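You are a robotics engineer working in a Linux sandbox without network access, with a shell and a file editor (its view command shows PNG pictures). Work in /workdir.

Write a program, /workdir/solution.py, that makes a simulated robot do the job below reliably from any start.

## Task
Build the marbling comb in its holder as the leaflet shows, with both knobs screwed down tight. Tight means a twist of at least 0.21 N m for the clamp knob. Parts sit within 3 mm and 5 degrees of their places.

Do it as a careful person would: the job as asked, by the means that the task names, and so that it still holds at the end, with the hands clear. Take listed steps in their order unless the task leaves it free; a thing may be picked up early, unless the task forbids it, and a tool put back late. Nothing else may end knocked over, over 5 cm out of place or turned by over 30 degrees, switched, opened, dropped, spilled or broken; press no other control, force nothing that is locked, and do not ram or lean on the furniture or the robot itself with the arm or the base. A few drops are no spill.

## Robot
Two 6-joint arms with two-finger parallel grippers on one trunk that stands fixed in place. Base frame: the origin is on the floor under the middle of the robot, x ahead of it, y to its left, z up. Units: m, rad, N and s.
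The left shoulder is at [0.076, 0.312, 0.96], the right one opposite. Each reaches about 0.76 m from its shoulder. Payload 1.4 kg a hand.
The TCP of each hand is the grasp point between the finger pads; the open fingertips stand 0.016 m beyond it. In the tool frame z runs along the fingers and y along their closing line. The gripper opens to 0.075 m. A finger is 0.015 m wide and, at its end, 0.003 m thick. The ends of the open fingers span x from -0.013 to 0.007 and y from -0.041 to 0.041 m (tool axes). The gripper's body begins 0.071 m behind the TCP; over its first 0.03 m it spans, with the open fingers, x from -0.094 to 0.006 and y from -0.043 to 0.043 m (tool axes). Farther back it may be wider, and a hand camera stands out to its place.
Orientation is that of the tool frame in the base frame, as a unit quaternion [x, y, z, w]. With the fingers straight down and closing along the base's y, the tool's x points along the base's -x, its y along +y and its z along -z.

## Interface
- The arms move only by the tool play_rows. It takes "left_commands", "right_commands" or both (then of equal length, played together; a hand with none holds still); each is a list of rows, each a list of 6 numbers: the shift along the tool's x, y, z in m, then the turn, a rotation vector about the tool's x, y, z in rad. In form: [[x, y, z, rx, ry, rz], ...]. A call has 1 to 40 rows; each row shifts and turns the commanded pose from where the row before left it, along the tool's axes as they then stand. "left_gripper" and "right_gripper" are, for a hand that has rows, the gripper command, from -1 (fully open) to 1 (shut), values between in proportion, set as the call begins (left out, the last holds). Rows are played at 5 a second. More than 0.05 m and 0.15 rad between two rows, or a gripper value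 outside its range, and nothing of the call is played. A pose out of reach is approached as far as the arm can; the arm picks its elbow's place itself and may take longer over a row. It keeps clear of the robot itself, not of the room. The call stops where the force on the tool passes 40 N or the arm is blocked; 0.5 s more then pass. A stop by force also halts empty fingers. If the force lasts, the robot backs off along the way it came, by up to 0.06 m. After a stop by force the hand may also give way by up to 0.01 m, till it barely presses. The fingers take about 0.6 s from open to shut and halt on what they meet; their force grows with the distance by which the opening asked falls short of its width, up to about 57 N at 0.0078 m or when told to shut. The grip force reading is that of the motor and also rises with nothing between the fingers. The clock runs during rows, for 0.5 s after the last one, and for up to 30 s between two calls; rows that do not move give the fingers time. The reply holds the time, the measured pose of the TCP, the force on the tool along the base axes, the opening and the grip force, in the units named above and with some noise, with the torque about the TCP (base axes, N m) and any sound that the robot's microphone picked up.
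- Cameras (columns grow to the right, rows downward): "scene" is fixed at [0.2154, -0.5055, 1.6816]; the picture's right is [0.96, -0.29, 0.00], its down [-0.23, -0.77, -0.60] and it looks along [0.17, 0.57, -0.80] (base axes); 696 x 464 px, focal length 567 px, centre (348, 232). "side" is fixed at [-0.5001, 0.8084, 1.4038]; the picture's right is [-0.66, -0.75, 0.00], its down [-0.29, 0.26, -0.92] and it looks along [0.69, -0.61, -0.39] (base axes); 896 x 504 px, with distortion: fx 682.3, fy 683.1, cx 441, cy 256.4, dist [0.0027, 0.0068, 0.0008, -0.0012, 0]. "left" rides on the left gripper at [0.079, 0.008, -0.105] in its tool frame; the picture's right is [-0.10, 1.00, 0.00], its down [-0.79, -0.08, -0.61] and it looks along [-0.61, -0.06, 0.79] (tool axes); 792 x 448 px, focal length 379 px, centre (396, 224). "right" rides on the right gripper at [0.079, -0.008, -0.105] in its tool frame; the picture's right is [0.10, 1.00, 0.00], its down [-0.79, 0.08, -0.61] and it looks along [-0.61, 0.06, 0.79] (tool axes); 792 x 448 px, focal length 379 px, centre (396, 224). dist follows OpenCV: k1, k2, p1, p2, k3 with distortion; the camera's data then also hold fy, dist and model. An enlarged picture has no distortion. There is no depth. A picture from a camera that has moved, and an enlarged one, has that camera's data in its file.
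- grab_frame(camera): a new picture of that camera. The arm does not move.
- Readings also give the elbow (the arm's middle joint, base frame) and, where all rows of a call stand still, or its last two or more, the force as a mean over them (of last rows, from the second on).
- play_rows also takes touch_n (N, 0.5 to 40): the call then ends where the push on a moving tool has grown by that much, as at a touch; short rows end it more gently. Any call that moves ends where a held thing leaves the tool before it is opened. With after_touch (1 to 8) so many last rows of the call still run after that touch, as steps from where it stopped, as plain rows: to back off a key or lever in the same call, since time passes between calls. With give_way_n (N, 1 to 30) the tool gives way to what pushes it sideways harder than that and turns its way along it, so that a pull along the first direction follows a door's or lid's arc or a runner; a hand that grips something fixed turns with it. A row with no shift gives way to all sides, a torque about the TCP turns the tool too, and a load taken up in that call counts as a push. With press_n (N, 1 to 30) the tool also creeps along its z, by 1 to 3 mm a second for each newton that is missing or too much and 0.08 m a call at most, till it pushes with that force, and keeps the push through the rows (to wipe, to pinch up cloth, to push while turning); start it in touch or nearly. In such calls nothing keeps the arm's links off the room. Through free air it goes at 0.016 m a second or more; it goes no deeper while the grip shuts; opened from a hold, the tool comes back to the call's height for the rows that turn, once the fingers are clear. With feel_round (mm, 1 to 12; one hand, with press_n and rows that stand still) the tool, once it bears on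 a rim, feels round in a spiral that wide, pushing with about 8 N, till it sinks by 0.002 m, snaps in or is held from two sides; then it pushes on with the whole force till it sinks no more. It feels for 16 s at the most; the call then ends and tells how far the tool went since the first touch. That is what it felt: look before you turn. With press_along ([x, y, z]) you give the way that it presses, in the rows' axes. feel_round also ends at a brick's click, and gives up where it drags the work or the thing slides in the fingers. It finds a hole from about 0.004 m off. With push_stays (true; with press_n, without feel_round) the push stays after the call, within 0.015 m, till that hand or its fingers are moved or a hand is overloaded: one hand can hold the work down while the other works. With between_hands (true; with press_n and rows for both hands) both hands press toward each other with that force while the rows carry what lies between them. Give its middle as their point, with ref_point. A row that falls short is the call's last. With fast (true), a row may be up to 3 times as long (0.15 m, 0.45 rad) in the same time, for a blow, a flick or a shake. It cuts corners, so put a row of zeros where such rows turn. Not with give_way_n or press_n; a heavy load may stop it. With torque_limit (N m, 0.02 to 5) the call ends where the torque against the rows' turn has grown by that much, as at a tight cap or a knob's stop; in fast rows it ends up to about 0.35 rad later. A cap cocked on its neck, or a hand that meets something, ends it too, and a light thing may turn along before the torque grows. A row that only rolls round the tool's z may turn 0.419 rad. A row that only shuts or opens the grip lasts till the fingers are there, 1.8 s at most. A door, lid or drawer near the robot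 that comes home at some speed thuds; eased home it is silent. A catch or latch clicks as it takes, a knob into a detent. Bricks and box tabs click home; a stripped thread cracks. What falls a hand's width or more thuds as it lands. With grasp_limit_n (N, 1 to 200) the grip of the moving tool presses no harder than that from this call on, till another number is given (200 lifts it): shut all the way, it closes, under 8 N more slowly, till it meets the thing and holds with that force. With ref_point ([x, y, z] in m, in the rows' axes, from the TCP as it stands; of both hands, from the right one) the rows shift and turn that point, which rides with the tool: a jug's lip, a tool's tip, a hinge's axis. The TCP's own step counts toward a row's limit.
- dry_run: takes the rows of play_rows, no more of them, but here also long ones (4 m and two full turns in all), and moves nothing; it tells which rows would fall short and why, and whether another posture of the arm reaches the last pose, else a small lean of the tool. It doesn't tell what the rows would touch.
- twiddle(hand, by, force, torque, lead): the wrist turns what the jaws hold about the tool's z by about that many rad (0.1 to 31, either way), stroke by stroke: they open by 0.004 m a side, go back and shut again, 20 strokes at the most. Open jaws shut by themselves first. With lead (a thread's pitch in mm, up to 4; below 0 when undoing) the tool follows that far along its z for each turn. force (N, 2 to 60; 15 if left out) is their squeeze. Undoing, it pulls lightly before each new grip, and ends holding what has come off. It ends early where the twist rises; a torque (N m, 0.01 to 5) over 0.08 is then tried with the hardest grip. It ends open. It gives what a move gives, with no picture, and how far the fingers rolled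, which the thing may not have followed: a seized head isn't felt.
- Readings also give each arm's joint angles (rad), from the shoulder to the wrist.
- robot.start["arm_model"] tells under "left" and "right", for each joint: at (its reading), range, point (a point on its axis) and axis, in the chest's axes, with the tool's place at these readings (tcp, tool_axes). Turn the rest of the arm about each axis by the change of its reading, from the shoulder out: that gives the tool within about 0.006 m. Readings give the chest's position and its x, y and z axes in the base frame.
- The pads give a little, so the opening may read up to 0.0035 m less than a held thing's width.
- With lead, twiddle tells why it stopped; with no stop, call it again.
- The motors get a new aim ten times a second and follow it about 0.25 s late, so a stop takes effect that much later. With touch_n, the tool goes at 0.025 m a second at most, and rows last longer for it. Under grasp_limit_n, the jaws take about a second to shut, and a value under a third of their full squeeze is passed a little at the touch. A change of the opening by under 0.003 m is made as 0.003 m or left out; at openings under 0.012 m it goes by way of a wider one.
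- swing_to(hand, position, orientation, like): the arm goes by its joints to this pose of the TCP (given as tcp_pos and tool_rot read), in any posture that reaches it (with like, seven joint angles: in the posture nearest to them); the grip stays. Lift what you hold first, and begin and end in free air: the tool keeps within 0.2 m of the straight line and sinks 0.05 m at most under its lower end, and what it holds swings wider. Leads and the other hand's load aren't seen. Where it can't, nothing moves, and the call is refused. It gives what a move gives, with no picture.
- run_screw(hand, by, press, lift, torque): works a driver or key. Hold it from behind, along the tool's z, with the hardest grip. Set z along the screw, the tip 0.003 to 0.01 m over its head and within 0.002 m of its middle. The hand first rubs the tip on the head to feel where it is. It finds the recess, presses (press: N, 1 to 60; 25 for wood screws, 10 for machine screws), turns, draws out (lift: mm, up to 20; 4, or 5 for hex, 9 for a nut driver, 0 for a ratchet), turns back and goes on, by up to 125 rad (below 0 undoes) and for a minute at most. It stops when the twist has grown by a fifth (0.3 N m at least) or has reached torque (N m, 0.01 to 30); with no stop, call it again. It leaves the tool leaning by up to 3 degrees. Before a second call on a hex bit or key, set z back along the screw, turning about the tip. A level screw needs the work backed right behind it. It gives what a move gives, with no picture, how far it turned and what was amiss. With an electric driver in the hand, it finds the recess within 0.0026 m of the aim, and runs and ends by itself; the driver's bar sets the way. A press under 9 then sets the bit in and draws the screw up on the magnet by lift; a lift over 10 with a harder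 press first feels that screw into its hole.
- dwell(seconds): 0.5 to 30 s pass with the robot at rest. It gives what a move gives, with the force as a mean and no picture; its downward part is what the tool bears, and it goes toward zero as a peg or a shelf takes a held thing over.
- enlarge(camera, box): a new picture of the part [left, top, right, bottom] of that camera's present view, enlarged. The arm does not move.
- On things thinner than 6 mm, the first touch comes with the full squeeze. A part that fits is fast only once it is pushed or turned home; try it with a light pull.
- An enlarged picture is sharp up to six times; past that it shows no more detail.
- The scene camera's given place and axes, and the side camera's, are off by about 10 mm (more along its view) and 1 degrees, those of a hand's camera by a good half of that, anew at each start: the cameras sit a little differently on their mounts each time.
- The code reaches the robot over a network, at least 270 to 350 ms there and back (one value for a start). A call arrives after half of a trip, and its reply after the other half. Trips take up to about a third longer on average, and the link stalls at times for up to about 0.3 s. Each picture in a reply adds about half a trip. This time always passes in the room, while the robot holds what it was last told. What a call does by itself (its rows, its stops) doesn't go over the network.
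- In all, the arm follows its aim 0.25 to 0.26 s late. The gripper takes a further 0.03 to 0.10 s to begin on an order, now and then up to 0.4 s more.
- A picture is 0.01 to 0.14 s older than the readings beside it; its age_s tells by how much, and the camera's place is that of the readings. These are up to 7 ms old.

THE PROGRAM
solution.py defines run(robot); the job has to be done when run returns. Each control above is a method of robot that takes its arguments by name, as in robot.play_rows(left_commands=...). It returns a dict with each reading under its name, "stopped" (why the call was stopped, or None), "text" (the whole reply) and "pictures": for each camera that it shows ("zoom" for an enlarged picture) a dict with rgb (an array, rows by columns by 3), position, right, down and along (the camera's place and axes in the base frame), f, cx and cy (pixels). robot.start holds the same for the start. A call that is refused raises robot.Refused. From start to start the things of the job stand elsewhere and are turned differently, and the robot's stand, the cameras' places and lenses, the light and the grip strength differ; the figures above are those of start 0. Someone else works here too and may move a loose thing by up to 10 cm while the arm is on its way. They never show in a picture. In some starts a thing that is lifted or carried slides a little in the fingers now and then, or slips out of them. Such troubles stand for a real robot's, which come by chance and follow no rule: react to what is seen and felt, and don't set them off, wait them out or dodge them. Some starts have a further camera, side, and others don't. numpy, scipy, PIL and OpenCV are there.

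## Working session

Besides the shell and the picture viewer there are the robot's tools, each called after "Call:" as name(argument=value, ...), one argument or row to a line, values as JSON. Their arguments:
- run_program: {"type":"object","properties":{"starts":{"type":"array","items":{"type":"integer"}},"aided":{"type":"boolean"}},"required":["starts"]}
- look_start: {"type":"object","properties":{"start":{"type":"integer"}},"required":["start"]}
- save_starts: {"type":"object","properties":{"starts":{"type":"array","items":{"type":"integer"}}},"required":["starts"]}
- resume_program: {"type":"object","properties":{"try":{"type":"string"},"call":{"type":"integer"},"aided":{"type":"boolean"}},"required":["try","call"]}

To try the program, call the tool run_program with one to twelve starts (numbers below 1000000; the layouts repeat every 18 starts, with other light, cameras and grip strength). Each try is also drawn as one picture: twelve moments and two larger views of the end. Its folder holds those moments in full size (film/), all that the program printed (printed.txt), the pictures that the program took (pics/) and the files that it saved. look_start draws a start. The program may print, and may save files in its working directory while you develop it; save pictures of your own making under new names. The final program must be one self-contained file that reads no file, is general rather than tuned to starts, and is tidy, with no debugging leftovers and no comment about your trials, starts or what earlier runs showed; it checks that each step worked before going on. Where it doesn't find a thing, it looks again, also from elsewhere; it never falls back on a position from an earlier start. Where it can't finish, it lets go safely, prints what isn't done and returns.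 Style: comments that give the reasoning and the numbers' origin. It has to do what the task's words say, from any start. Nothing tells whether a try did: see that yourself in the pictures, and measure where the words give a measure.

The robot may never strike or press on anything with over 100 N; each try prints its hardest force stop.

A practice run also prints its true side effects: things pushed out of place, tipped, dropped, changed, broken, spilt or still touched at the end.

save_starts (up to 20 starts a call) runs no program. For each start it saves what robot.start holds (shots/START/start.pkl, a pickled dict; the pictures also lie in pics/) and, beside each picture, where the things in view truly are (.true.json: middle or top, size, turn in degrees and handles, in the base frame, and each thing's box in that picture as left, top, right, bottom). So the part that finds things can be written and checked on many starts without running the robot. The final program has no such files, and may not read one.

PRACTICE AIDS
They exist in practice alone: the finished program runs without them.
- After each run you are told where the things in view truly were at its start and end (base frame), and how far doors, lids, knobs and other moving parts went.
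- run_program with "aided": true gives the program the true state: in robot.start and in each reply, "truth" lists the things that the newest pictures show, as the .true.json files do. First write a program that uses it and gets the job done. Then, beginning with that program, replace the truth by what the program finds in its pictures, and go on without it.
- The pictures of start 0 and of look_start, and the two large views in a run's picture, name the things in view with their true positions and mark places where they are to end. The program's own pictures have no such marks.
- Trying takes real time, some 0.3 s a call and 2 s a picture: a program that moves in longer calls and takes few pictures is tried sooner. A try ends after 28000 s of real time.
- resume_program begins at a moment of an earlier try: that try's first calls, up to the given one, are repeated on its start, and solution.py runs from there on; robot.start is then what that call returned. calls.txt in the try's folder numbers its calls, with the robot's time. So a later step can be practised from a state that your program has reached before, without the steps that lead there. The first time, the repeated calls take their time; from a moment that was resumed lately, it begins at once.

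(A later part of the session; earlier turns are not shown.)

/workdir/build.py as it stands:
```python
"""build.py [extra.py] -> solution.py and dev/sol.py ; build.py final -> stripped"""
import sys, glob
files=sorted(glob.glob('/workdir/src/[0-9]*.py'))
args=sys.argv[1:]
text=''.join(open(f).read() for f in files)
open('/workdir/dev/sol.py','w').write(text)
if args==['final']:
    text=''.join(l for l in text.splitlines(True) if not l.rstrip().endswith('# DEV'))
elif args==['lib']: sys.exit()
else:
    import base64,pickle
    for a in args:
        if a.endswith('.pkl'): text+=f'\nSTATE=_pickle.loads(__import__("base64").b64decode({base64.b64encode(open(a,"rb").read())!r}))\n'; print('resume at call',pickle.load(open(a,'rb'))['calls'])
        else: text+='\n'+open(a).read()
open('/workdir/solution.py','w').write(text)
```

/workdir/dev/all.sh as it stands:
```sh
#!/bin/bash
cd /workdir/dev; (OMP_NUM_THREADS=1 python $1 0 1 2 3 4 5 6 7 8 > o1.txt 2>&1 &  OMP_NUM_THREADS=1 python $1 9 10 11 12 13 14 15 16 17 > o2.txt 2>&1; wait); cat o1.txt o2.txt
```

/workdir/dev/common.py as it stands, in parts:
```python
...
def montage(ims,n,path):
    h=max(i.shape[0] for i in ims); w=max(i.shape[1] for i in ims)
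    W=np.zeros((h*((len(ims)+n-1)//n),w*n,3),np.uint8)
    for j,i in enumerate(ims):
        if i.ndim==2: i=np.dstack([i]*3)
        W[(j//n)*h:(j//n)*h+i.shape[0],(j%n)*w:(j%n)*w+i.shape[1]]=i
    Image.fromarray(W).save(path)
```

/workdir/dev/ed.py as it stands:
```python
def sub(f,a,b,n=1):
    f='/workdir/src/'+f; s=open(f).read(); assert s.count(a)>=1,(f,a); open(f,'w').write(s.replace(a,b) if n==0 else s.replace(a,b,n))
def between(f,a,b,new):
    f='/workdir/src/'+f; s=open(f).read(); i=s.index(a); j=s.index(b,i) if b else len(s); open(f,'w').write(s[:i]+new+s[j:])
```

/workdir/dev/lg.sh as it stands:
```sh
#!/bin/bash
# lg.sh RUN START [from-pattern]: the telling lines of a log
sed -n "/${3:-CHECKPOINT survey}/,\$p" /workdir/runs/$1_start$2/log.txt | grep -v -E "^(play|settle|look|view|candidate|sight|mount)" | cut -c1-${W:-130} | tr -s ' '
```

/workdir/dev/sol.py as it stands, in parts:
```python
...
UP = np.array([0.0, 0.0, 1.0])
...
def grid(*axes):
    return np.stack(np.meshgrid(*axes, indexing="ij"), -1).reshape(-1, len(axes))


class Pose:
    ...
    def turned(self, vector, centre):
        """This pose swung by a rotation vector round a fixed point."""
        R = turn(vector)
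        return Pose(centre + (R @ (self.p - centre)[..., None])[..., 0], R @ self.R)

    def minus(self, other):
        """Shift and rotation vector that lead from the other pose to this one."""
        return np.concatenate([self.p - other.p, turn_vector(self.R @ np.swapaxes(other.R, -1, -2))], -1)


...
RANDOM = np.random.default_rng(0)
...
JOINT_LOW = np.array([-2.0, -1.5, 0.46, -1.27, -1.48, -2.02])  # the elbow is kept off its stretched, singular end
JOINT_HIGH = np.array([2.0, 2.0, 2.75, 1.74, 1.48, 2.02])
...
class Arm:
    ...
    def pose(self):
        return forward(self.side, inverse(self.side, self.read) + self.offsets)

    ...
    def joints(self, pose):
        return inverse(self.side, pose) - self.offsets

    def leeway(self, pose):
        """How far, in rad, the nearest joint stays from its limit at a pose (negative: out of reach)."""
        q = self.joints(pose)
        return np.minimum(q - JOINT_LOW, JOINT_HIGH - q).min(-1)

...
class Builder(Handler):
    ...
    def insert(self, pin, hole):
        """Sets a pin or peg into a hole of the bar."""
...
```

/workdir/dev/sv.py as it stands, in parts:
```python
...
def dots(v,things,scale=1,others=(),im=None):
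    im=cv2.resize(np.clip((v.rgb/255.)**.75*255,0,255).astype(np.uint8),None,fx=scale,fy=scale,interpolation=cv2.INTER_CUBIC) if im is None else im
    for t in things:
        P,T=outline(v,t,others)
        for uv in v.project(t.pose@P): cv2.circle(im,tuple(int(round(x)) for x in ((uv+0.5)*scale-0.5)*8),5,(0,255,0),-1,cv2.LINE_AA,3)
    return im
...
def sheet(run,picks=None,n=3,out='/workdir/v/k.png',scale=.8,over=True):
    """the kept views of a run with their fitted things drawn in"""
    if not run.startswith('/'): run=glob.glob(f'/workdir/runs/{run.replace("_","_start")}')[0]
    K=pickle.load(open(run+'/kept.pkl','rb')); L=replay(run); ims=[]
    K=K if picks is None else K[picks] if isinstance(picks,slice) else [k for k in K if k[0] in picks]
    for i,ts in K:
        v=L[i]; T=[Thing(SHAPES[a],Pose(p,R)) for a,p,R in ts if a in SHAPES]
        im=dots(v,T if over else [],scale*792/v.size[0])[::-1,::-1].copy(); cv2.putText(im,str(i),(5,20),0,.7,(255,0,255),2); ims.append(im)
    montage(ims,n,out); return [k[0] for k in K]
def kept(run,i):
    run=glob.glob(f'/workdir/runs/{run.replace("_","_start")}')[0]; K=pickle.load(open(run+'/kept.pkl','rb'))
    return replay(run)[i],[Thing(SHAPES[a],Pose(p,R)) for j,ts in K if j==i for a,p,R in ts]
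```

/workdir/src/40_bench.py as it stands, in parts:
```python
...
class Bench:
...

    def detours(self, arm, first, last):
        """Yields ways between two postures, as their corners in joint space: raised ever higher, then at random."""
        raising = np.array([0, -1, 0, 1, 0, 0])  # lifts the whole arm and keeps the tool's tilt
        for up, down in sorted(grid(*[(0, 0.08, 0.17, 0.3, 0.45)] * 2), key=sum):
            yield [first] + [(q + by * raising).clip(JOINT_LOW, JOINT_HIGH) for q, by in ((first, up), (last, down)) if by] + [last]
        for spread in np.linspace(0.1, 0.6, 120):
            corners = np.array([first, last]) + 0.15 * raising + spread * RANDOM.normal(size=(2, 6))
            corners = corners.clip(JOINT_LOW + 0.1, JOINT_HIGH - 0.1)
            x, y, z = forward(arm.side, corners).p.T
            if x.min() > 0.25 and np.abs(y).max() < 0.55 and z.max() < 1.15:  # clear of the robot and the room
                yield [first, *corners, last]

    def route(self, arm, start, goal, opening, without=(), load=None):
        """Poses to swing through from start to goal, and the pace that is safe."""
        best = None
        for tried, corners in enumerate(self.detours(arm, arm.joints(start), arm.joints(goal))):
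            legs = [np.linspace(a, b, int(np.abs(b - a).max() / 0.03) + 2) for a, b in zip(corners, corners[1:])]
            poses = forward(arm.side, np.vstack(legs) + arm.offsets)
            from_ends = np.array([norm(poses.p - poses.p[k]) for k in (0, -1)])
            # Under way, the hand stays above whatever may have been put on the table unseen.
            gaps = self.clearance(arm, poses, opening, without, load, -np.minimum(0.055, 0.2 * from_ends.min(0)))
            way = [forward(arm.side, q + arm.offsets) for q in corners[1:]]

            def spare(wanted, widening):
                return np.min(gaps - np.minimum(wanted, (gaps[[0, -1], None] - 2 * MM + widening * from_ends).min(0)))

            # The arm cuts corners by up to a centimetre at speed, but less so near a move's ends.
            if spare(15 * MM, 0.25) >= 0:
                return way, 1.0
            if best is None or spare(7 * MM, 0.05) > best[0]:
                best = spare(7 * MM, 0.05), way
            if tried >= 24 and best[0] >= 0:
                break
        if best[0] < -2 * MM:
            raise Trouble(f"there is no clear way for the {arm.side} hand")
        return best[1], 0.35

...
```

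```bash
cd /workdir && python - <<'E'
import sys; sys.path.insert(0,'dev')
from ed import *
between('40_bench.py',"    def detours(","    def route(",'''    def detours(self, arm, start, goal):
        """Yields ways between two poses, as their corners in joint space: raised ever higher, then at random."""
        first, last, raising = arm.joints(start), arm.joints(goal), np.array([0, -1, 0, 1, 0, 0])  # keeps the tool's tilt
        for up, down in sorted(grid(*[(0, 0.08, 0.17, 0.3, 0.45)] * 2), key=sum):
            yield [first] + [(q + by * raising).clip(JOINT_LOW, JOINT_HIGH) for q, by in ((first, up), (last, down)) if by] + [last]
        steps = RANDOM.uniform([0, 0.6], [0.6, 1], (2000, 2))[..., None] * goal.minus(start)
        scatter = np.linspace(0.03, 0.15, 2000)[:, None, None] * (RANDOM.normal(size=(2000, 2, 3)) + 0.7 * UP)
        vias = start.turned(steps[..., 3:], start.p) + steps[..., :3] + scatter
        fine = (arm.leeway(vias) > 0.05) & np.all((vias.p > [0.22, -0.55, 0.8]) & (vias.p < [0.75, 0.55, 1.15]), -1)
        corners = arm.joints(vias[fine.all(1)])
        for pair in corners[::len(corners) // 150 + 1]:
            yield [first, *pair, last]

''')
sub('40_bench.py',"self.detours(arm, arm.joints(start), arm.joints(goal))","self.detours(arm, start, goal)")
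E
python build.py lib; dev/all.sh t40.py
```

```text
0 |co 1 [0.40 -0.12 0.91 -9] 1 3 2 1 1 |cl 1 [0.37 -0.17 0.91 -10] 1 3s 2 2 1 3s
1 |co 1 [0.34 0.25 0.91 1] 1 3 1 2 1 |cl 1 [0.36 0.23 0.91 14] 1 3s 1 2 1 3s
2 |co 1 [0.37 -0.10 0.91 2] 1 3s 1 2 1 |cl 1 [0.41 -0.18 0.90 -9] 1 3 1 1 1 2s
3 |co 1 [0.43 0.23 0.91 11] 1 3s 1 2 1 |cl 1 [0.32 0.19 0.91 15] 1 3s 1 2 1 3s
4 |co 1 [0.41 -0.12 0.90 5] 1 2s 1 1 1 |cl 1 [0.37 -0.17 0.90 -7] 1 3 2 2 1 2s
5 |co 1 [0.39 -0.17 0.92 -8] 1 3s 2 1 1 |cl 1 [0.30 -0.21 0.90 -20] 1 3s 1 2 1 2s
6 |co 1 [0.34 0.00 1.02 7] 1 3 2 1 1 |cl 1 [0.38 0.17 0.90 9] 1 3s 2 2 1 2s
7 |co 1 [0.38 0.17 0.91 16] 1 3s 1 2 1 |cl 1 [0.31 0.25 0.90 17] 1 3s 1 2 1 3s
8 |co 1 [0.36 0.21 0.91 1] 1 3s 1 2 1 |cl 1 [0.36 0.24 0.90 6] 1 3s 1 2 1 4s
9 |co 1 [0.36 0.25 0.90 -2] 1 3s 1 2 1 |cl 1 [0.39 -0.14 0.90 -14] 1 3s 1 2 1 3s
10 |co 1 [0.44 -0.23 0.91 -20] 1 2s 1 2 1 |cl 1 [0.37 -0.21 0.91 -5] 1 3 1 2 1 2s
11 |co 1 [0.33 -0.15 0.90 -6] 1 3s 1 2 1 |cl 1 [0.31 -0.15 0.91 -13] 1 3s 1 2 1 3s
12 |co 2 [0.41 -0.19 0.91 2] 1 3s 1 2 1 |cl 1 [0.33 -0.22 0.91 -14] 1 3s 1 2 1 3s
13 |co 1 [0.39 -0.22 0.90 -7] 1 3s 1 2 1 |cl 1 [0.33 -0.23 0.90 -14] 1 3s 1 2 1 3s
14 |co 1 [0.38 -0.20 0.90 6] 1 3s 1 2 1 |cl 1 [0.31 0.19 0.90 11] 1 3s 1 2 1 3s
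15 |co 1 [0.31 -0.00 1.01 -8] 1 3 2 1 1 |cl 1 [0.31 0.25 0.90 22] 1 3s 1 2 1 2s
16 |co 1 [0.32 -0.02 1.02 -4] 1 3 2 1 1 |cl 1 [0.32 -0.18 0.90 -12] 1 3s 2 2 1 3s
17 |co 1 [0.34 0.02 1.02 9] 1 3 2 1 1 |cl 1 [0.37 0.23 0.90 10] 1 3s 2 2 1 3s
```

```bash
cd /workdir && python build.py dev/e11.py && python -c "import solution"
```

```text
(no output)
```

Call:
run_program(
  starts=[7,15,12,5],
)

```text
start 7: the program ran to its end; ended at 328 s after 148 calls; force stops 0; side effects: comb handle is still touched; picture: runs/019_start7/film.png
truly, at the start (base frame, m): thin pin middle [0.344, 0.284, 0.774], turned 94.0 degrees; thick pin middle [0.347, 0.244, 0.774], turned 94.0 degrees; thin pin middle [0.384, 0.286, 0.774], turned 94.0 degrees; guide peg middle [0.563, 0.323, 0.746], turned -158.0 degrees; thick pin middle [0.425, 0.29, 0.774], turned 94.0 degrees; thin pin middle [0.427, 0.249, 0.774], turned 94.0 degrees; thick pin middle [0.464, 0.291, 0.774], turned 94.0 degrees; thin pin middle [0.466, 0.251, 0.774], turned 94.0 degrees; thick pin middle [0.437, -0.191, 0.774], turned 77.0 degrees; thin pin middle [0.429, -0.23, 0.774], turned 77.0 degrees; guide peg middle [0.305, 0.035, 0.746], turned 137.0 degrees; thick pin middle [0.467, -0.241, 0.774], turned 77.0 degrees; thin pin middle [0.516, -0.208, 0.774], turned 77.0 degrees; thick pin middle [0.506, -0.249, 0.774], turned 77.0 degrees; thin pin middle [0.556, -0.218, 0.774], turned 77.0 degrees; cork strip middle [0.461, 0.017, 0.754], turned -95.0 degrees
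truly, at the end (base frame, m): thin pin middle [0.344, 0.284, 0.774], turned 94.0 degrees; thick pin middle [0.347, 0.244, 0.774], turned 94.0 degrees; thin pin middle [0.384, 0.286, 0.774], turned 94.0 degrees; guide peg middle [0.574, 0.182, 0.801], turned 82.0 degrees; thick pin middle [0.425, 0.29, 0.774], turned 94.0 degrees; thin pin middle [0.427, 0.249, 0.774], turned 94.0 degrees; thick pin middle [0.464, 0.291, 0.774], turned 94.0 degrees; thin pin middle [0.466, 0.251, 0.774], turned 94.0 degrees; thick pin middle [0.437, -0.191, 0.774], turned 77.0 degrees; thin pin middle [0.429, -0.23, 0.774], turned 77.0 degrees; guide peg middle [0.574, -0.123, 0.801], turned 74.0 degrees; thick pin middle [0.467, -0.241, 0.774], turned 77.0 degrees; thin pin middle [0.516, -0.208, 0.774], turned 77.0 degrees; thick pin middle [0.506, -0.249, 0.774], turned 77.0 degrees; thin pin middle [0.556, -0.218, 0.774], turned 77.0 degrees; cork strip middle [0.574, 0.029, 0.825], turned -90.0 degrees
the right hand missed the clamp bar

start 15: the program ran to its end; ended at 575 s after 242 calls; force stops 0; side effects: none; picture: runs/019_start15/film.png
truly, at the start (base frame, m): thin pin middle [0.452, 0.241, 0.774], turned 90.0 degrees; thick pin middle [0.452, 0.201, 0.774], turned 90.0 degrees; thin pin middle [0.492, 0.241, 0.774], turned 90.0 degrees; guide peg middle [0.368, 0.074, 0.746], turned 157.0 degrees; thick pin middle [0.533, 0.242, 0.774], turned 90.0 degrees; thin pin middle [0.532, 0.201, 0.774], turned 90.0 degrees; thick pin middle [0.572, 0.241, 0.774], turned 90.0 degrees; thin pin middle [0.572, 0.201, 0.774], turned 90.0 degrees; thick pin middle [0.471, -0.301, 0.774], turned 98.0 degrees; thin pin middle [0.478, -0.34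, 0.774], turned 98.0 degrees; guide peg middle [0.391, -0.245, 0.746], turned -14.0 degrees; thick pin middle [0.517, -0.336, 0.774], turned 98.0 degrees; thin pin middle [0.552, -0.289, 0.774], turned 98.0 degrees; thick pin middle [0.557, -0.331, 0.774], turned 98.0 degrees; thin pin middle [0.592, -0.285, 0.774], turned 98.0 degrees; cork strip middle [0.505, 0.001, 0.754], turned -91.0 degrees
truly, at the end (base frame, m): thin pin middle [0.452, 0.241, 0.774], turned 90.0 degrees; thick pin middle [0.452, 0.201, 0.774], turned 90.0 degrees; thin pin middle [0.492, 0.241, 0.774], turned 90.0 degrees; guide peg middle [0.625, 0.133, 0.801], turned 81.0 degrees; thick pin middle [0.533, 0.242, 0.774], turned 90.0 degrees; thin pin middle [0.532, 0.201, 0.774], turned 90.0 degrees; thick pin middle [0.572, 0.241, 0.774], turned 90.0 degrees; thin pin middle [0.572, 0.201, 0.774], turned 90.0 degrees; thick pin middle [0.471, -0.301, 0.774], turned 98.0 degrees; thin pin middle [0.478, -0.34, 0.774], turned 98.0 degrees; guide peg middle [0.624, -0.172, 0.801], turned 97.0 degrees; thick pin middle [0.517, -0.336, 0.774], turned 98.0 degrees; thin pin middle [0.552, -0.289, 0.774], turned 98.0 degrees; thick pin middle [0.557, -0.331, 0.774], turned 98.0 degrees; thin pin middle [0.592, -0.285, 0.774], turned 98.0 degrees; cork strip middle [0.625, -0.019, 0.825], turned -90.0 degrees

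start 12: the program ran to its end; ended at 246 s after 114 calls; force stops 0; side effects: comb cork is still touched; picture: runs/019_start12/film.png
truly, at the start (base frame, m): thin pin middle [0.487, 0.236, 0.774], turned 99.0 degrees; thick pin middle [0.493, 0.197, 0.774], turned 99.0 degrees; thin pin middle [0.527, 0.242, 0.774], turned 99.0 degrees; guide peg middle [0.544, 0.312, 0.746], turned 51.0 degrees; thick pin middle [0.567, 0.249, 0.774], turned 99.0 degrees; thin pin middle [0.572, 0.209, 0.774], turned 99.0 degrees; thick pin middle [0.606, 0.254, 0.774], turned 99.0 degrees; thin pin middle [0.612, 0.214, 0.774], turned 99.0 degrees; thick pin middle [0.448, -0.321, 0.774], turned 94.0 degrees; thin pin middle [0.452, -0.36, 0.774], turned 94.0 degrees; guide peg middle [0.421, -0.118, 0.746], turned 2.0 degrees; thick pin middle [0.491, -0.36, 0.774], turned 94.0 degrees; thin pin middle [0.529, -0.315, 0.774], turned 94.0 degrees; thick pin middle [0.531, -0.357, 0.774], turned 94.0 degrees; thin pin middle [0.57, -0.314, 0.774], turned 94.0 degrees; cork strip middle [0.563, -0.112, 0.754], turned -93.0 degrees
truly, at the end (base frame, m): thin pin middle [0.487, 0.236, 0.774], turned 99.0 degrees; thick pin middle [0.493, 0.197, 0.774], turned 99.0 degrees; thin pin middle [0.527, 0.242, 0.774], turned 99.0 degrees; guide peg middle [0.674, 0.083, 0.802], turned 97.0 degrees; thick pin middle [0.567, 0.249, 0.774], turned 99.0 degrees; thin pin middle [0.572, 0.209, 0.774], turned 99.0 degrees; thick pin middle [0.606, 0.254, 0.774], turned 99.0 degrees; thin pin middle [0.612, 0.214, 0.774], turned 99.0 degrees; thick pin middle [0.448, -0.321, 0.774], turned 94.0 degrees; thin pin middle [0.452, -0.36, 0.774], turned 94.0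 degrees; guide peg middle [0.675, -0.222, 0.802], turned 114.0 degrees; thick pin middle [0.491, -0.36, 0.774], turned 94.0 degrees; thin pin middle [0.529, -0.315, 0.774], turned 94.0 degrees; thick pin middle [0.531, -0.357, 0.774], turned 94.0 degrees; thin pin middle [0.57, -0.314, 0.774], turned 94.0 degrees; cork strip middle [0.418, -0.179, 0.903], turned -86.0 degrees
the left hand stopped on its way: fell short

start 5: the program ran to its end; ended at 333 s after 152 calls; force stops 1, the hardest at 54 N; side effects: comb handle is still touched; picture: runs/019_start5/film.png
truly, at the start (base frame, m): thin pin middle [0.395, 0.298, 0.774], turned 52.0 degrees; thick pin middle [0.37, 0.267, 0.774], turned 52.0 degrees; thin pin middle [0.427, 0.274, 0.774], turned 52.0 degrees; guide peg middle [0.512, 0.092, 0.746], turned -116.0 degrees; thick pin middle [0.46, 0.249, 0.774], turned 52.0 degrees; thin pin middle [0.434, 0.218, 0.774], turned 52.0 degrees; thick pin middle [0.49, 0.225, 0.774], turned 52.0 degrees; thin pin middle [0.465, 0.193, 0.774], turned 52.0 degrees; thick pin middle [0.371, -0.232, 0.774], turned 89.0 degrees; thin pin middle [0.372, -0.271, 0.774], turned 89.0 degrees; guide peg middle [0.607, -0.255, 0.746], turned -50.0 degrees; thick pin middle [0.411, -0.274, 0.774], turned 89.0 degrees; thin pin middle [0.452, -0.232, 0.774], turned 89.0 degrees; thick pin middle [0.451, -0.274, 0.774], turned 89.0 degrees; thin pin middle [0.493, -0.234, 0.774], turned 89.0 degrees; cork strip middle [0.437, -0.013, 0.754], turned -90.0 degrees
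truly, at the end (base frame, m): thin pin middle [0.395, 0.298, 0.774], turned 52.0 degrees; thick pin middle [0.37, 0.267, 0.774], turned 52.0 degrees; thin pin middle [0.427, 0.274, 0.774], turned 52.0 degrees; guide peg middle [0.574, 0.134, 0.801], turned 36.0 degrees; thick pin middle [0.46, 0.249, 0.774], turned 52.0 degrees; thin pin middle [0.434, 0.218, 0.774], turned 52.0 degrees; thick pin middle [0.49, 0.225, 0.774], turned 52.0 degrees; thin pin middle [0.465, 0.193, 0.774], turned 52.0 degrees; thick pin middle [0.371, -0.232, 0.774], turned 89.0 degrees; thin pin middle [0.372, -0.271, 0.774], turned 89.0 degrees; guide peg middle [0.574, -0.173, 0.801], turned 109.0 degrees; thick pin middle [0.411, -0.274, 0.774], turned 89.0 degrees; thin pin middle [0.452, -0.232, 0.774], turned 89.0 degrees; thick pin middle [0.451, -0.274, 0.774], turned 89.0 degrees; thin pin middle [0.493, -0.234, 0.774], turned 89.0 degrees; cork strip middle [0.574, -0.019, 0.825], turned -90.0 degrees
something is in the way of the right hand
```

```bash
cd /workdir; dev/lg.sh 019 15 "CHECKPOINT cork"; for s in 7 5; do echo; dev/lg.sh 019 $s "CHECKPOINT cork";  grep ^play runs/019_start$s/log.txt | tail -7 | cut -c1-190| tr -s ' '; done; grep ^play runs/019_start12/log.txt | tail -2 | tr -s ' '; tail -3 runs/019_start12/calls.txt | cut -c1-400; cd dev; python -c "
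from sv import *
ims=[cv2.imread(sorted(glob.glob(f'/workdir/runs/019_start{s}/film/*'))[-1])[:,:,::-1] for s in (7,15,5,12)]
montage(ims,2,'/workdir/v/k.png')"
```

```text
CHECKPOINT cork 129
inspect clamp bar 0.87 320 0.77 [ 0.7 5.1 0.4 -0.2 -0.2 0. ] z 24.4
PLAN clamp bar left 0.67 [-0. 40. 19.3] [-127. -127. 0.] None
took clamp bar 17.0 17.5
face [ -6. -30. 7.5] 0 -1.0 0.77
meeting [0.3757 0.184 0.9002] 6 0.22
passed 38.0 39.6
CHECKPOINT overclam 147
in hand 0.96 219 [ 6.7 -4.2 -4. -0.4 0.4 -0.1]
bar 0.97 61 [-0.3 0.1 0.3] [-0.1 0.1 0. ]
in hand 0.97 224 [-0.3 0.3 -1. -0.2 0. -0.1]
bar 0.96 49 [-0.1 -0.2 0.1] [-0. 0.1 0. ]
off [[0.2, 0.4, 2.3], [0.2, 0.4, 2.0]]
in [[0.2, -0.4, -4.4], [0.7, -0.4, -4.2]] [-0.6 -0.7 0.1]
in hand 0.95 233 [-0.4 0.9 0.5 -0. -0. 0.1]
bar 0.92 35 [-0.1 -0. -0.2] [ 0.1 0. -0. ]
seen [[0.3, 0.6, -3.5], [0.1, 0.6, -3.6]]
laid 0.88 262 [ 0. 0.4 -0.1 -0.1 0.3 0.1]
CHECKPOINT clamp 163
inspect knob 0.97 230 0.91 [-1.1 -0.4 0.4 0.2 0.6 -7.1] z 11.7
PLAN knob right 0.99 [-4.7291 -0. 5.1609] [ -0. -138. -0.] None
took knob 29.6 29.3
CHECKPOINT overknob0 171
in hand 0.96 168 [-0.9 0.1 -0. ] tip [-0.8 -0.1 -0.1]
bar 0.96 26 [-0. -0.8 0.5] [ 0. -0. -0.]
in hand 0.97 170 [ 0. 0. -0.] tip [-0. 0. -0.]
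bar 0.96 27 [-0.5 1. 0.1] [-0. -0. -0.]
off [ 0.6 -0.7 2.6]
in hand 0.95 166 [ 0. -0. -0.] tip [-0. -0. -0.]
bar 0.88 23 [-0.2 0.5 0.7] [ 0. -0. 0.1]
off [-0.4 -0.3 1.5]
in [ 1.3 -1.1 -3.7] [ 0.18 -0.23 0.36]
in hand 0.95 167 [ 0. -0. -0.] tip [-0.1 0. 0. ]
bar 0.92 37 [ 0.2 -0.9 -0.7] [ 0.1 -0. -0. ]
seen [ 0.9 0. -3. ]
scrubbed [ 0.3 1. -5.9] [0.27 0.4 0.53]
in hand 0.94 164 [-0. 0. -0.] tip [-0. -0. -0.]
bar 0.89 42 [-0.1 0.8 0.4] [-0. 0. 0.1]
seen [ 0.1 0.1 -6.1]
wiggle (4, 0) [ 2.2 -0.5 -6.5] [-2.73 -0.78 0.13]
wiggle (-4, 0) [-0.6 0.8 -5.2] [ 4.23 0.83 -2.55]
wiggle (0, 4) [ 0.9 2.7 -4.9] [-2.49 -0.77 -0.32]
wiggle (0, -4) [ 1.8 -1.5 -5.2] [ 2.14 1.49 -0.52]
wiggle (0, 0) [ 1.8 1. -3.9] [-1.54 -0.56 -0.12]
CHECKPOINT onknob0 193
turned 50 [ 1.4 -0.8 -5.6] [-2.12 -1.12 -1.68] [-0.03 -0.02 -0.01]
bar 0.78 7 [0.5 0.3 2.9] [-0.1 0. 0. ]
knob 0.91 [ 0.9 -0.6 -8.3] 5.8 [-0.1 0.2]
arc 45 -40 70
CHECKPOINT stroke0 200
grip 29.3
stroke 0 90 [ 0.4 -0.2 -1.2 -0.2 -0.2 0.4] 29.3 [-1.77 -1.3 -0.08] [-0.08 0.06 0.03]
grip 29.3
stroke 1 90 [ 0.4 -0. -1.4 -0. 0.2 0.4] 29.3 [-1.99 -1.24 0.25] [0.06 0.01 0.05]
bar 0.99 154 [ 0.2 -0.6 -0.5] [ 0.1 0.2 -0.3]
knob 0.93 [-0. -0.1 -6.5] 6.6 [-0.1 -0.2]
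grip 29.3
stroke 2 90 [ 1.5 -0.8 1.6 -0.4 -0.3 0.2] 29.3 [-2.32 -0.6 1.51] [-0.06 0.01 -0.02]
grip 29.5
stroke 3 90 [-0.8 0.9 -2. 0.1 0.2 0.4] 29.5 [-1.96 -1.01 0.18] [-0.01 0.06 0.05]
bar 0.99 155 [ 0.5 0.2 -0.5] [ 0.1 0.2 -0.3]
knob 0.9 [-0. 0.1 -7.1] 7.1 [-0.1 -0.2]
grip 29.5
stroke 4 90 [ 0.3 0.6 -0.2 -0.1 -0.2 0.5] 29.5 [-2.05 -1. 0.97] [-0.05 0.11 0.05]
grip 29.5
stroke 5 90 [ 0.2 1.4 -0.3 -0. -0.2 0.3] 29.5 [-1.59 -1.1 1.01] [-0.02 0.06 0.05]
bar 0.98 149 [ 0.7 0.9 -0.3] [ 0.1 0.2 -0.1]
knob 0.95 [ 0. 0.3 -7.7] 7.4 [-0. -0.2]
grip 29.5
stroke 6 90 [ 0.2 1.4 -0.8 0. -0. 0.7] 29.5 [-1.58 -1.09 0.44] [-0.01 0.06 0. ]
grip 29.5
stroke 7 90 [-0.2 1.6 0.3 -0.3 -0.3 0.3] 29.3 [-0.61 0.11 2.57] [0.03 0.09 0.03]
bar 0.99 170 [ 0. 1. -0.4] [ 0.1 0.2 -0.3]
knob 0.95 [ 0.1 0.3 -8.2] 8.0 [-0. -0.2]
grip 29.5
stroke 8 90 [ 0.3 -0. 0.7 -0.1 -0.1 0.6] 29.5 [-2.21 -0.73 1.22] [-0.03 0.02 0.04]
grip 29.5
stroke 9 90 [-0.3 2.3 0.9 -0.1 0.2 0.2] 29.5 [-2.47 -1.36 0.59] [-0.04 0.04 0.03]
bar 0.99 158 [ 0.3 0.8 -0.2] [ 0.1 0.2 -0.3]
knob 0.94 [ 0.2 0.6 -8.9] 8.3 [-0.1 -0.2]
grip 29.8
stroke 10 90 [-0.3 1.5 0.4 -0.3 -0.3 0.5] 29.8 [-1.85 -1.28 0.73] [-0.02 -0.02 0.01]
grip 29.8
stroke 11 90 [ 0.4 1.2 1. -0.4 -0.3 0.4] 29.5 [-1.56 -1.4 1.2 ] [-0.08 0.13 0.06]
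bar 0.99 165 [ 0.3 1.2 -0.5] [ 0.1 0.2 -0.3]
knob 0.93 [-0. 0.1 -9.2] 9.0 [-0. -0.2]

CHECKPOINT cork 134
inspect clamp bar 0.82 278 0.84 [ 3.1 -2.6 2.2 -0.4 0.4 0. ] z 23.7
PLAN clamp bar left 0.65 [-0. 40. 19.3] [-127. -127. 0.] None
took clamp bar 17.0 17.6
face [ -6. -30. 7.5] 0 -1.0 0.75
meeting [0.3828 0.2149 0.9005] 10 0.2
passed 38.0 39.8
TROUBLE the right hand missed the clamp bar
play left 306.1 3 [0.3826 0.0583 0.8195] [1.4 0.3 2. ] [-0.3 -0.1 -0.1] [ 2.7 -2.9 -2.2] [ 0.1 -0.01 0. ] 0.0176 47.3 
play left 309.1 10 [0.375 0.2527 0.9188] [0.7 1.5 1.1] [-0.1 -0.2 -0.1] [ 0.96 0.06 -1.52] [0.07 0.03 0.02] 0.0176 47.0 
play right 318.5 40 [0.3104 0.0488 0.9112] [ 0.4 -0.2 -1.1] [-0.1 -0. 0.3] [-0.1 -0.7 -0.1] [0. 0.02 0.02] 0.0662 0.1 
play right 322.3 15 [0.3316 0.1742 0.9083] [ 0.8 -0.4 -1.4] [-0.2 -0.3 -0.2] [ 0.1 -1.4 0.3] [-0.04 -0.04 0. ] 0.0662 0.0 
play right 324.2 5 [0.3812 0.1822 0.9058] [ 1.2 0. -0.2] [-0.3 -0. 0.3] [-0.87 -1.58 0. ] [-0.02 -0.02 0.01] 0.0662 0.0 
play right 326.5 3 [0.3816 0.1835 0.9111] [ 0.8 -1. -5.4] [-2.3 0.6 -0. ] [ 0.01 -0.11 2.22] [ 0.17 0.18 -0.02] 0.0398 44.3 
play right 328.2 4 [0.3448 0.1745 0.9154] [-11.7 -0.1 -10.1] [-1.5 0.5 0.7] [2.6 1.3 3.3] [-0.02 0.02 0.01] 0.066 0.0 

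CHECKPOINT cork 147
inspect clamp bar 0.62 197 0.68 [-3.1 -2.4 -0.8 0.5 -8. -0.2] z 22.1
PLAN clamp bar right 0.62 [ -0. -40. 19.3] [ 127. -127. -0.] None
TROUBLE something is in the way of the right hand
play right 310.8 4 [ 0.5545 -0.0168 0.8495] [-1.3 -1.2 -2.3] [ 0.1 -0.2 -0.2] [-0.48 -0.87 0.42] [-0.03 0.01 0.01] 0.0131 0.3 
play right 312.6 5 [ 0.504 -0.0114 0.8447] [-0.1 1.2 1.7] [ 0.1 -0.4 -0.4] [ 1. 1.2 -0.6] [-0.01 0.01 0.02] 0.0131 0.0 
play left 317.1 12 [0.2792 0.4299 0.9802] [ 0.9 0.1 -0.2] [ 0.1 0.2 -0.2] [ 1.4 0.4 -0.4] [-0.01 0. 0. ] 0.0 17.6 
play right 323.4 24 [ 0.308 -0.0558 0.8267] [-0.5 0.1 -2.2] [-0. 0.2 -0.1] [-1.33 -1.01 -0.3 ] [ 0.01 -0.01 0. ] 0.027 0.1 
play right 330.2 11 [ 0.3029 -0.0713 0.8069] [-2.1 -0.6 -1.8] [0.1 0.1 0.3] [-0.4 -1.7 -0.2] [0.03 0.01 0.01] 0.027 0.1 
play right 331.8 4 [ 0.3004 -0.0772 0.7942] [ -1.6 4.6 -13.4] [1.5 0.7 0.2] [-4.88 3.3 35.07] [-0.02 0.52 -0.03] 0.027 0.1 
play right 332.9 3 [ 0.3015 -0.0767 0.7958] [ -2.4 9.2 -28.6] [3.1 1.1 0.4] [-0.2 3.1 8.5] [ 0.04 0.16 -0.03] 0.027 0.0 stopped in row 2 (right hand): the force on the tool passed its 
play right 242.2 9 [ 0.411 -0.2784 0.9128] [-3.9 -3.2 -0.1] [ 0.7 -0.9 -1.5] [1.09 0.34 0.3 ] [-0.04 0. 0.01] 0.0433 22.3 
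play left 246.2 40 [0.2924 0.2812 0.9167] [ 100.4 -253.2 -49.9] [-16.3 -20.3 21.2] [ 0.6 0.1 -1.5] [-0.01 -0.04 0.03] 0.0319 0.0 
112 239.5 s play_rows
113 242.2 s play_rows
114 246.2 s play_rows
```

View /workdir/v/k.png

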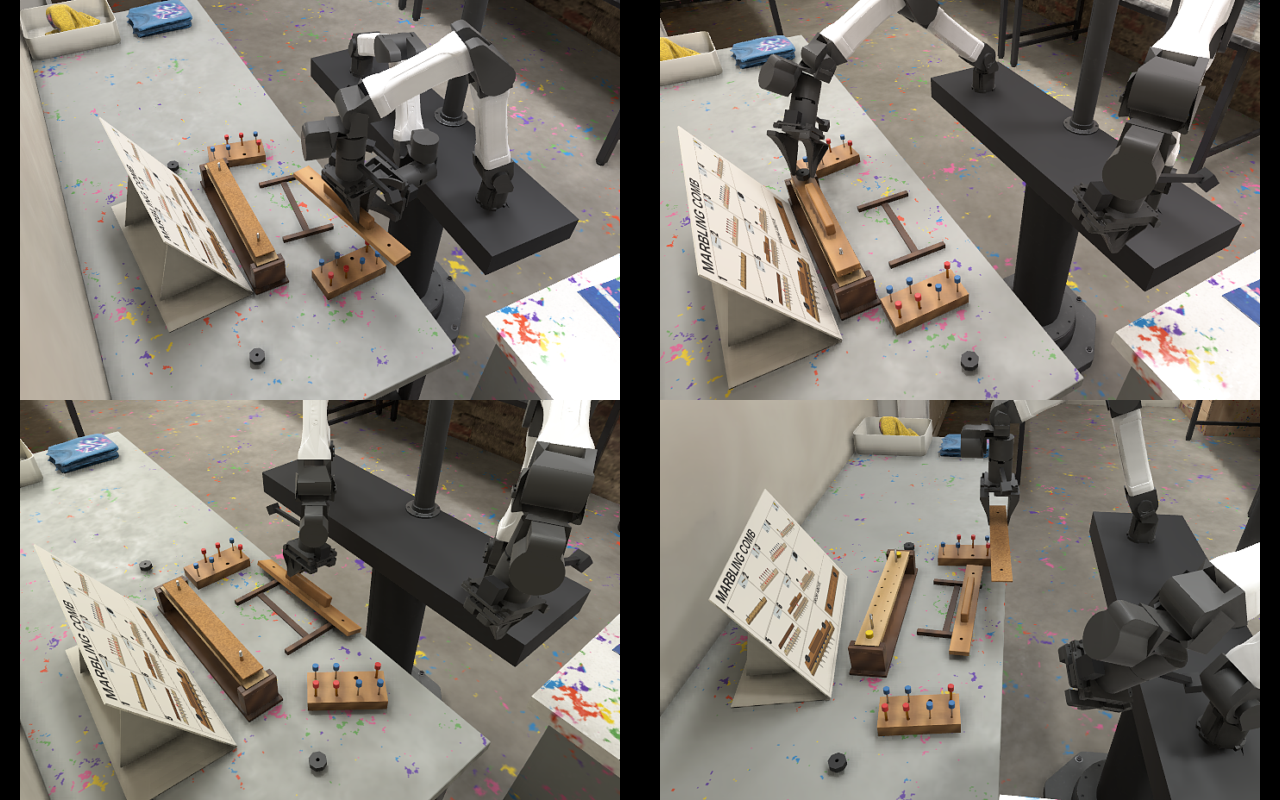

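```bash
cd /workdir/dev; cat > t36.py <<'E'
from sv import *
ims=[]
for r in ('019_5','019_7','019_15'):
    K=pickle.load(open(glob.glob(f'/workdir/runs/{r.replace("_","_start")}')[0]+'/kept.pkl','rb'))
    I=[k[0] for k in K if k[1][0][0]=='clamp bar']
    for i in I[:1]+I[3:5]:
        v,T=kept(r,i); ims.append(dots(v,T,792/v.size[0])[::-1,::-1]); print(r,i,v.f,v.pose.p,T[0].pose.p)
K=pickle.load(open('/workdir/runs/019_start15/kept.pkl','rb')); i=[k[0] for k in K if k[1][0][0]=='knob'][2]; v,T=kept('019_15',i); ims.append(dots(v,T,792/v.size[0])[::-1,::-1]); print(i)
montage(ims,2,'/workdir/v/k.png')
E
python t36.py
```

```text
019_5 40 385.2 [ 0.2084 -0.0895  0.9141] [ 0.3019 -0.0318  0.7612]
019_7 42 389.9 [0.3039 0.0594 0.9419] [0.3793 0.018  0.7642]
019_15 41 385.2 [ 0.3384 -0.0038  0.9162] [0.4398 0.     0.7634]
019_15 44 1766.2 [0.3637 0.0265 1.0553] [ 0.6192 -0.021   0.8628]
019_15 45 1610.9 [0.3637 0.0265 1.0553] [ 0.6192 -0.021   0.8628]
52
```

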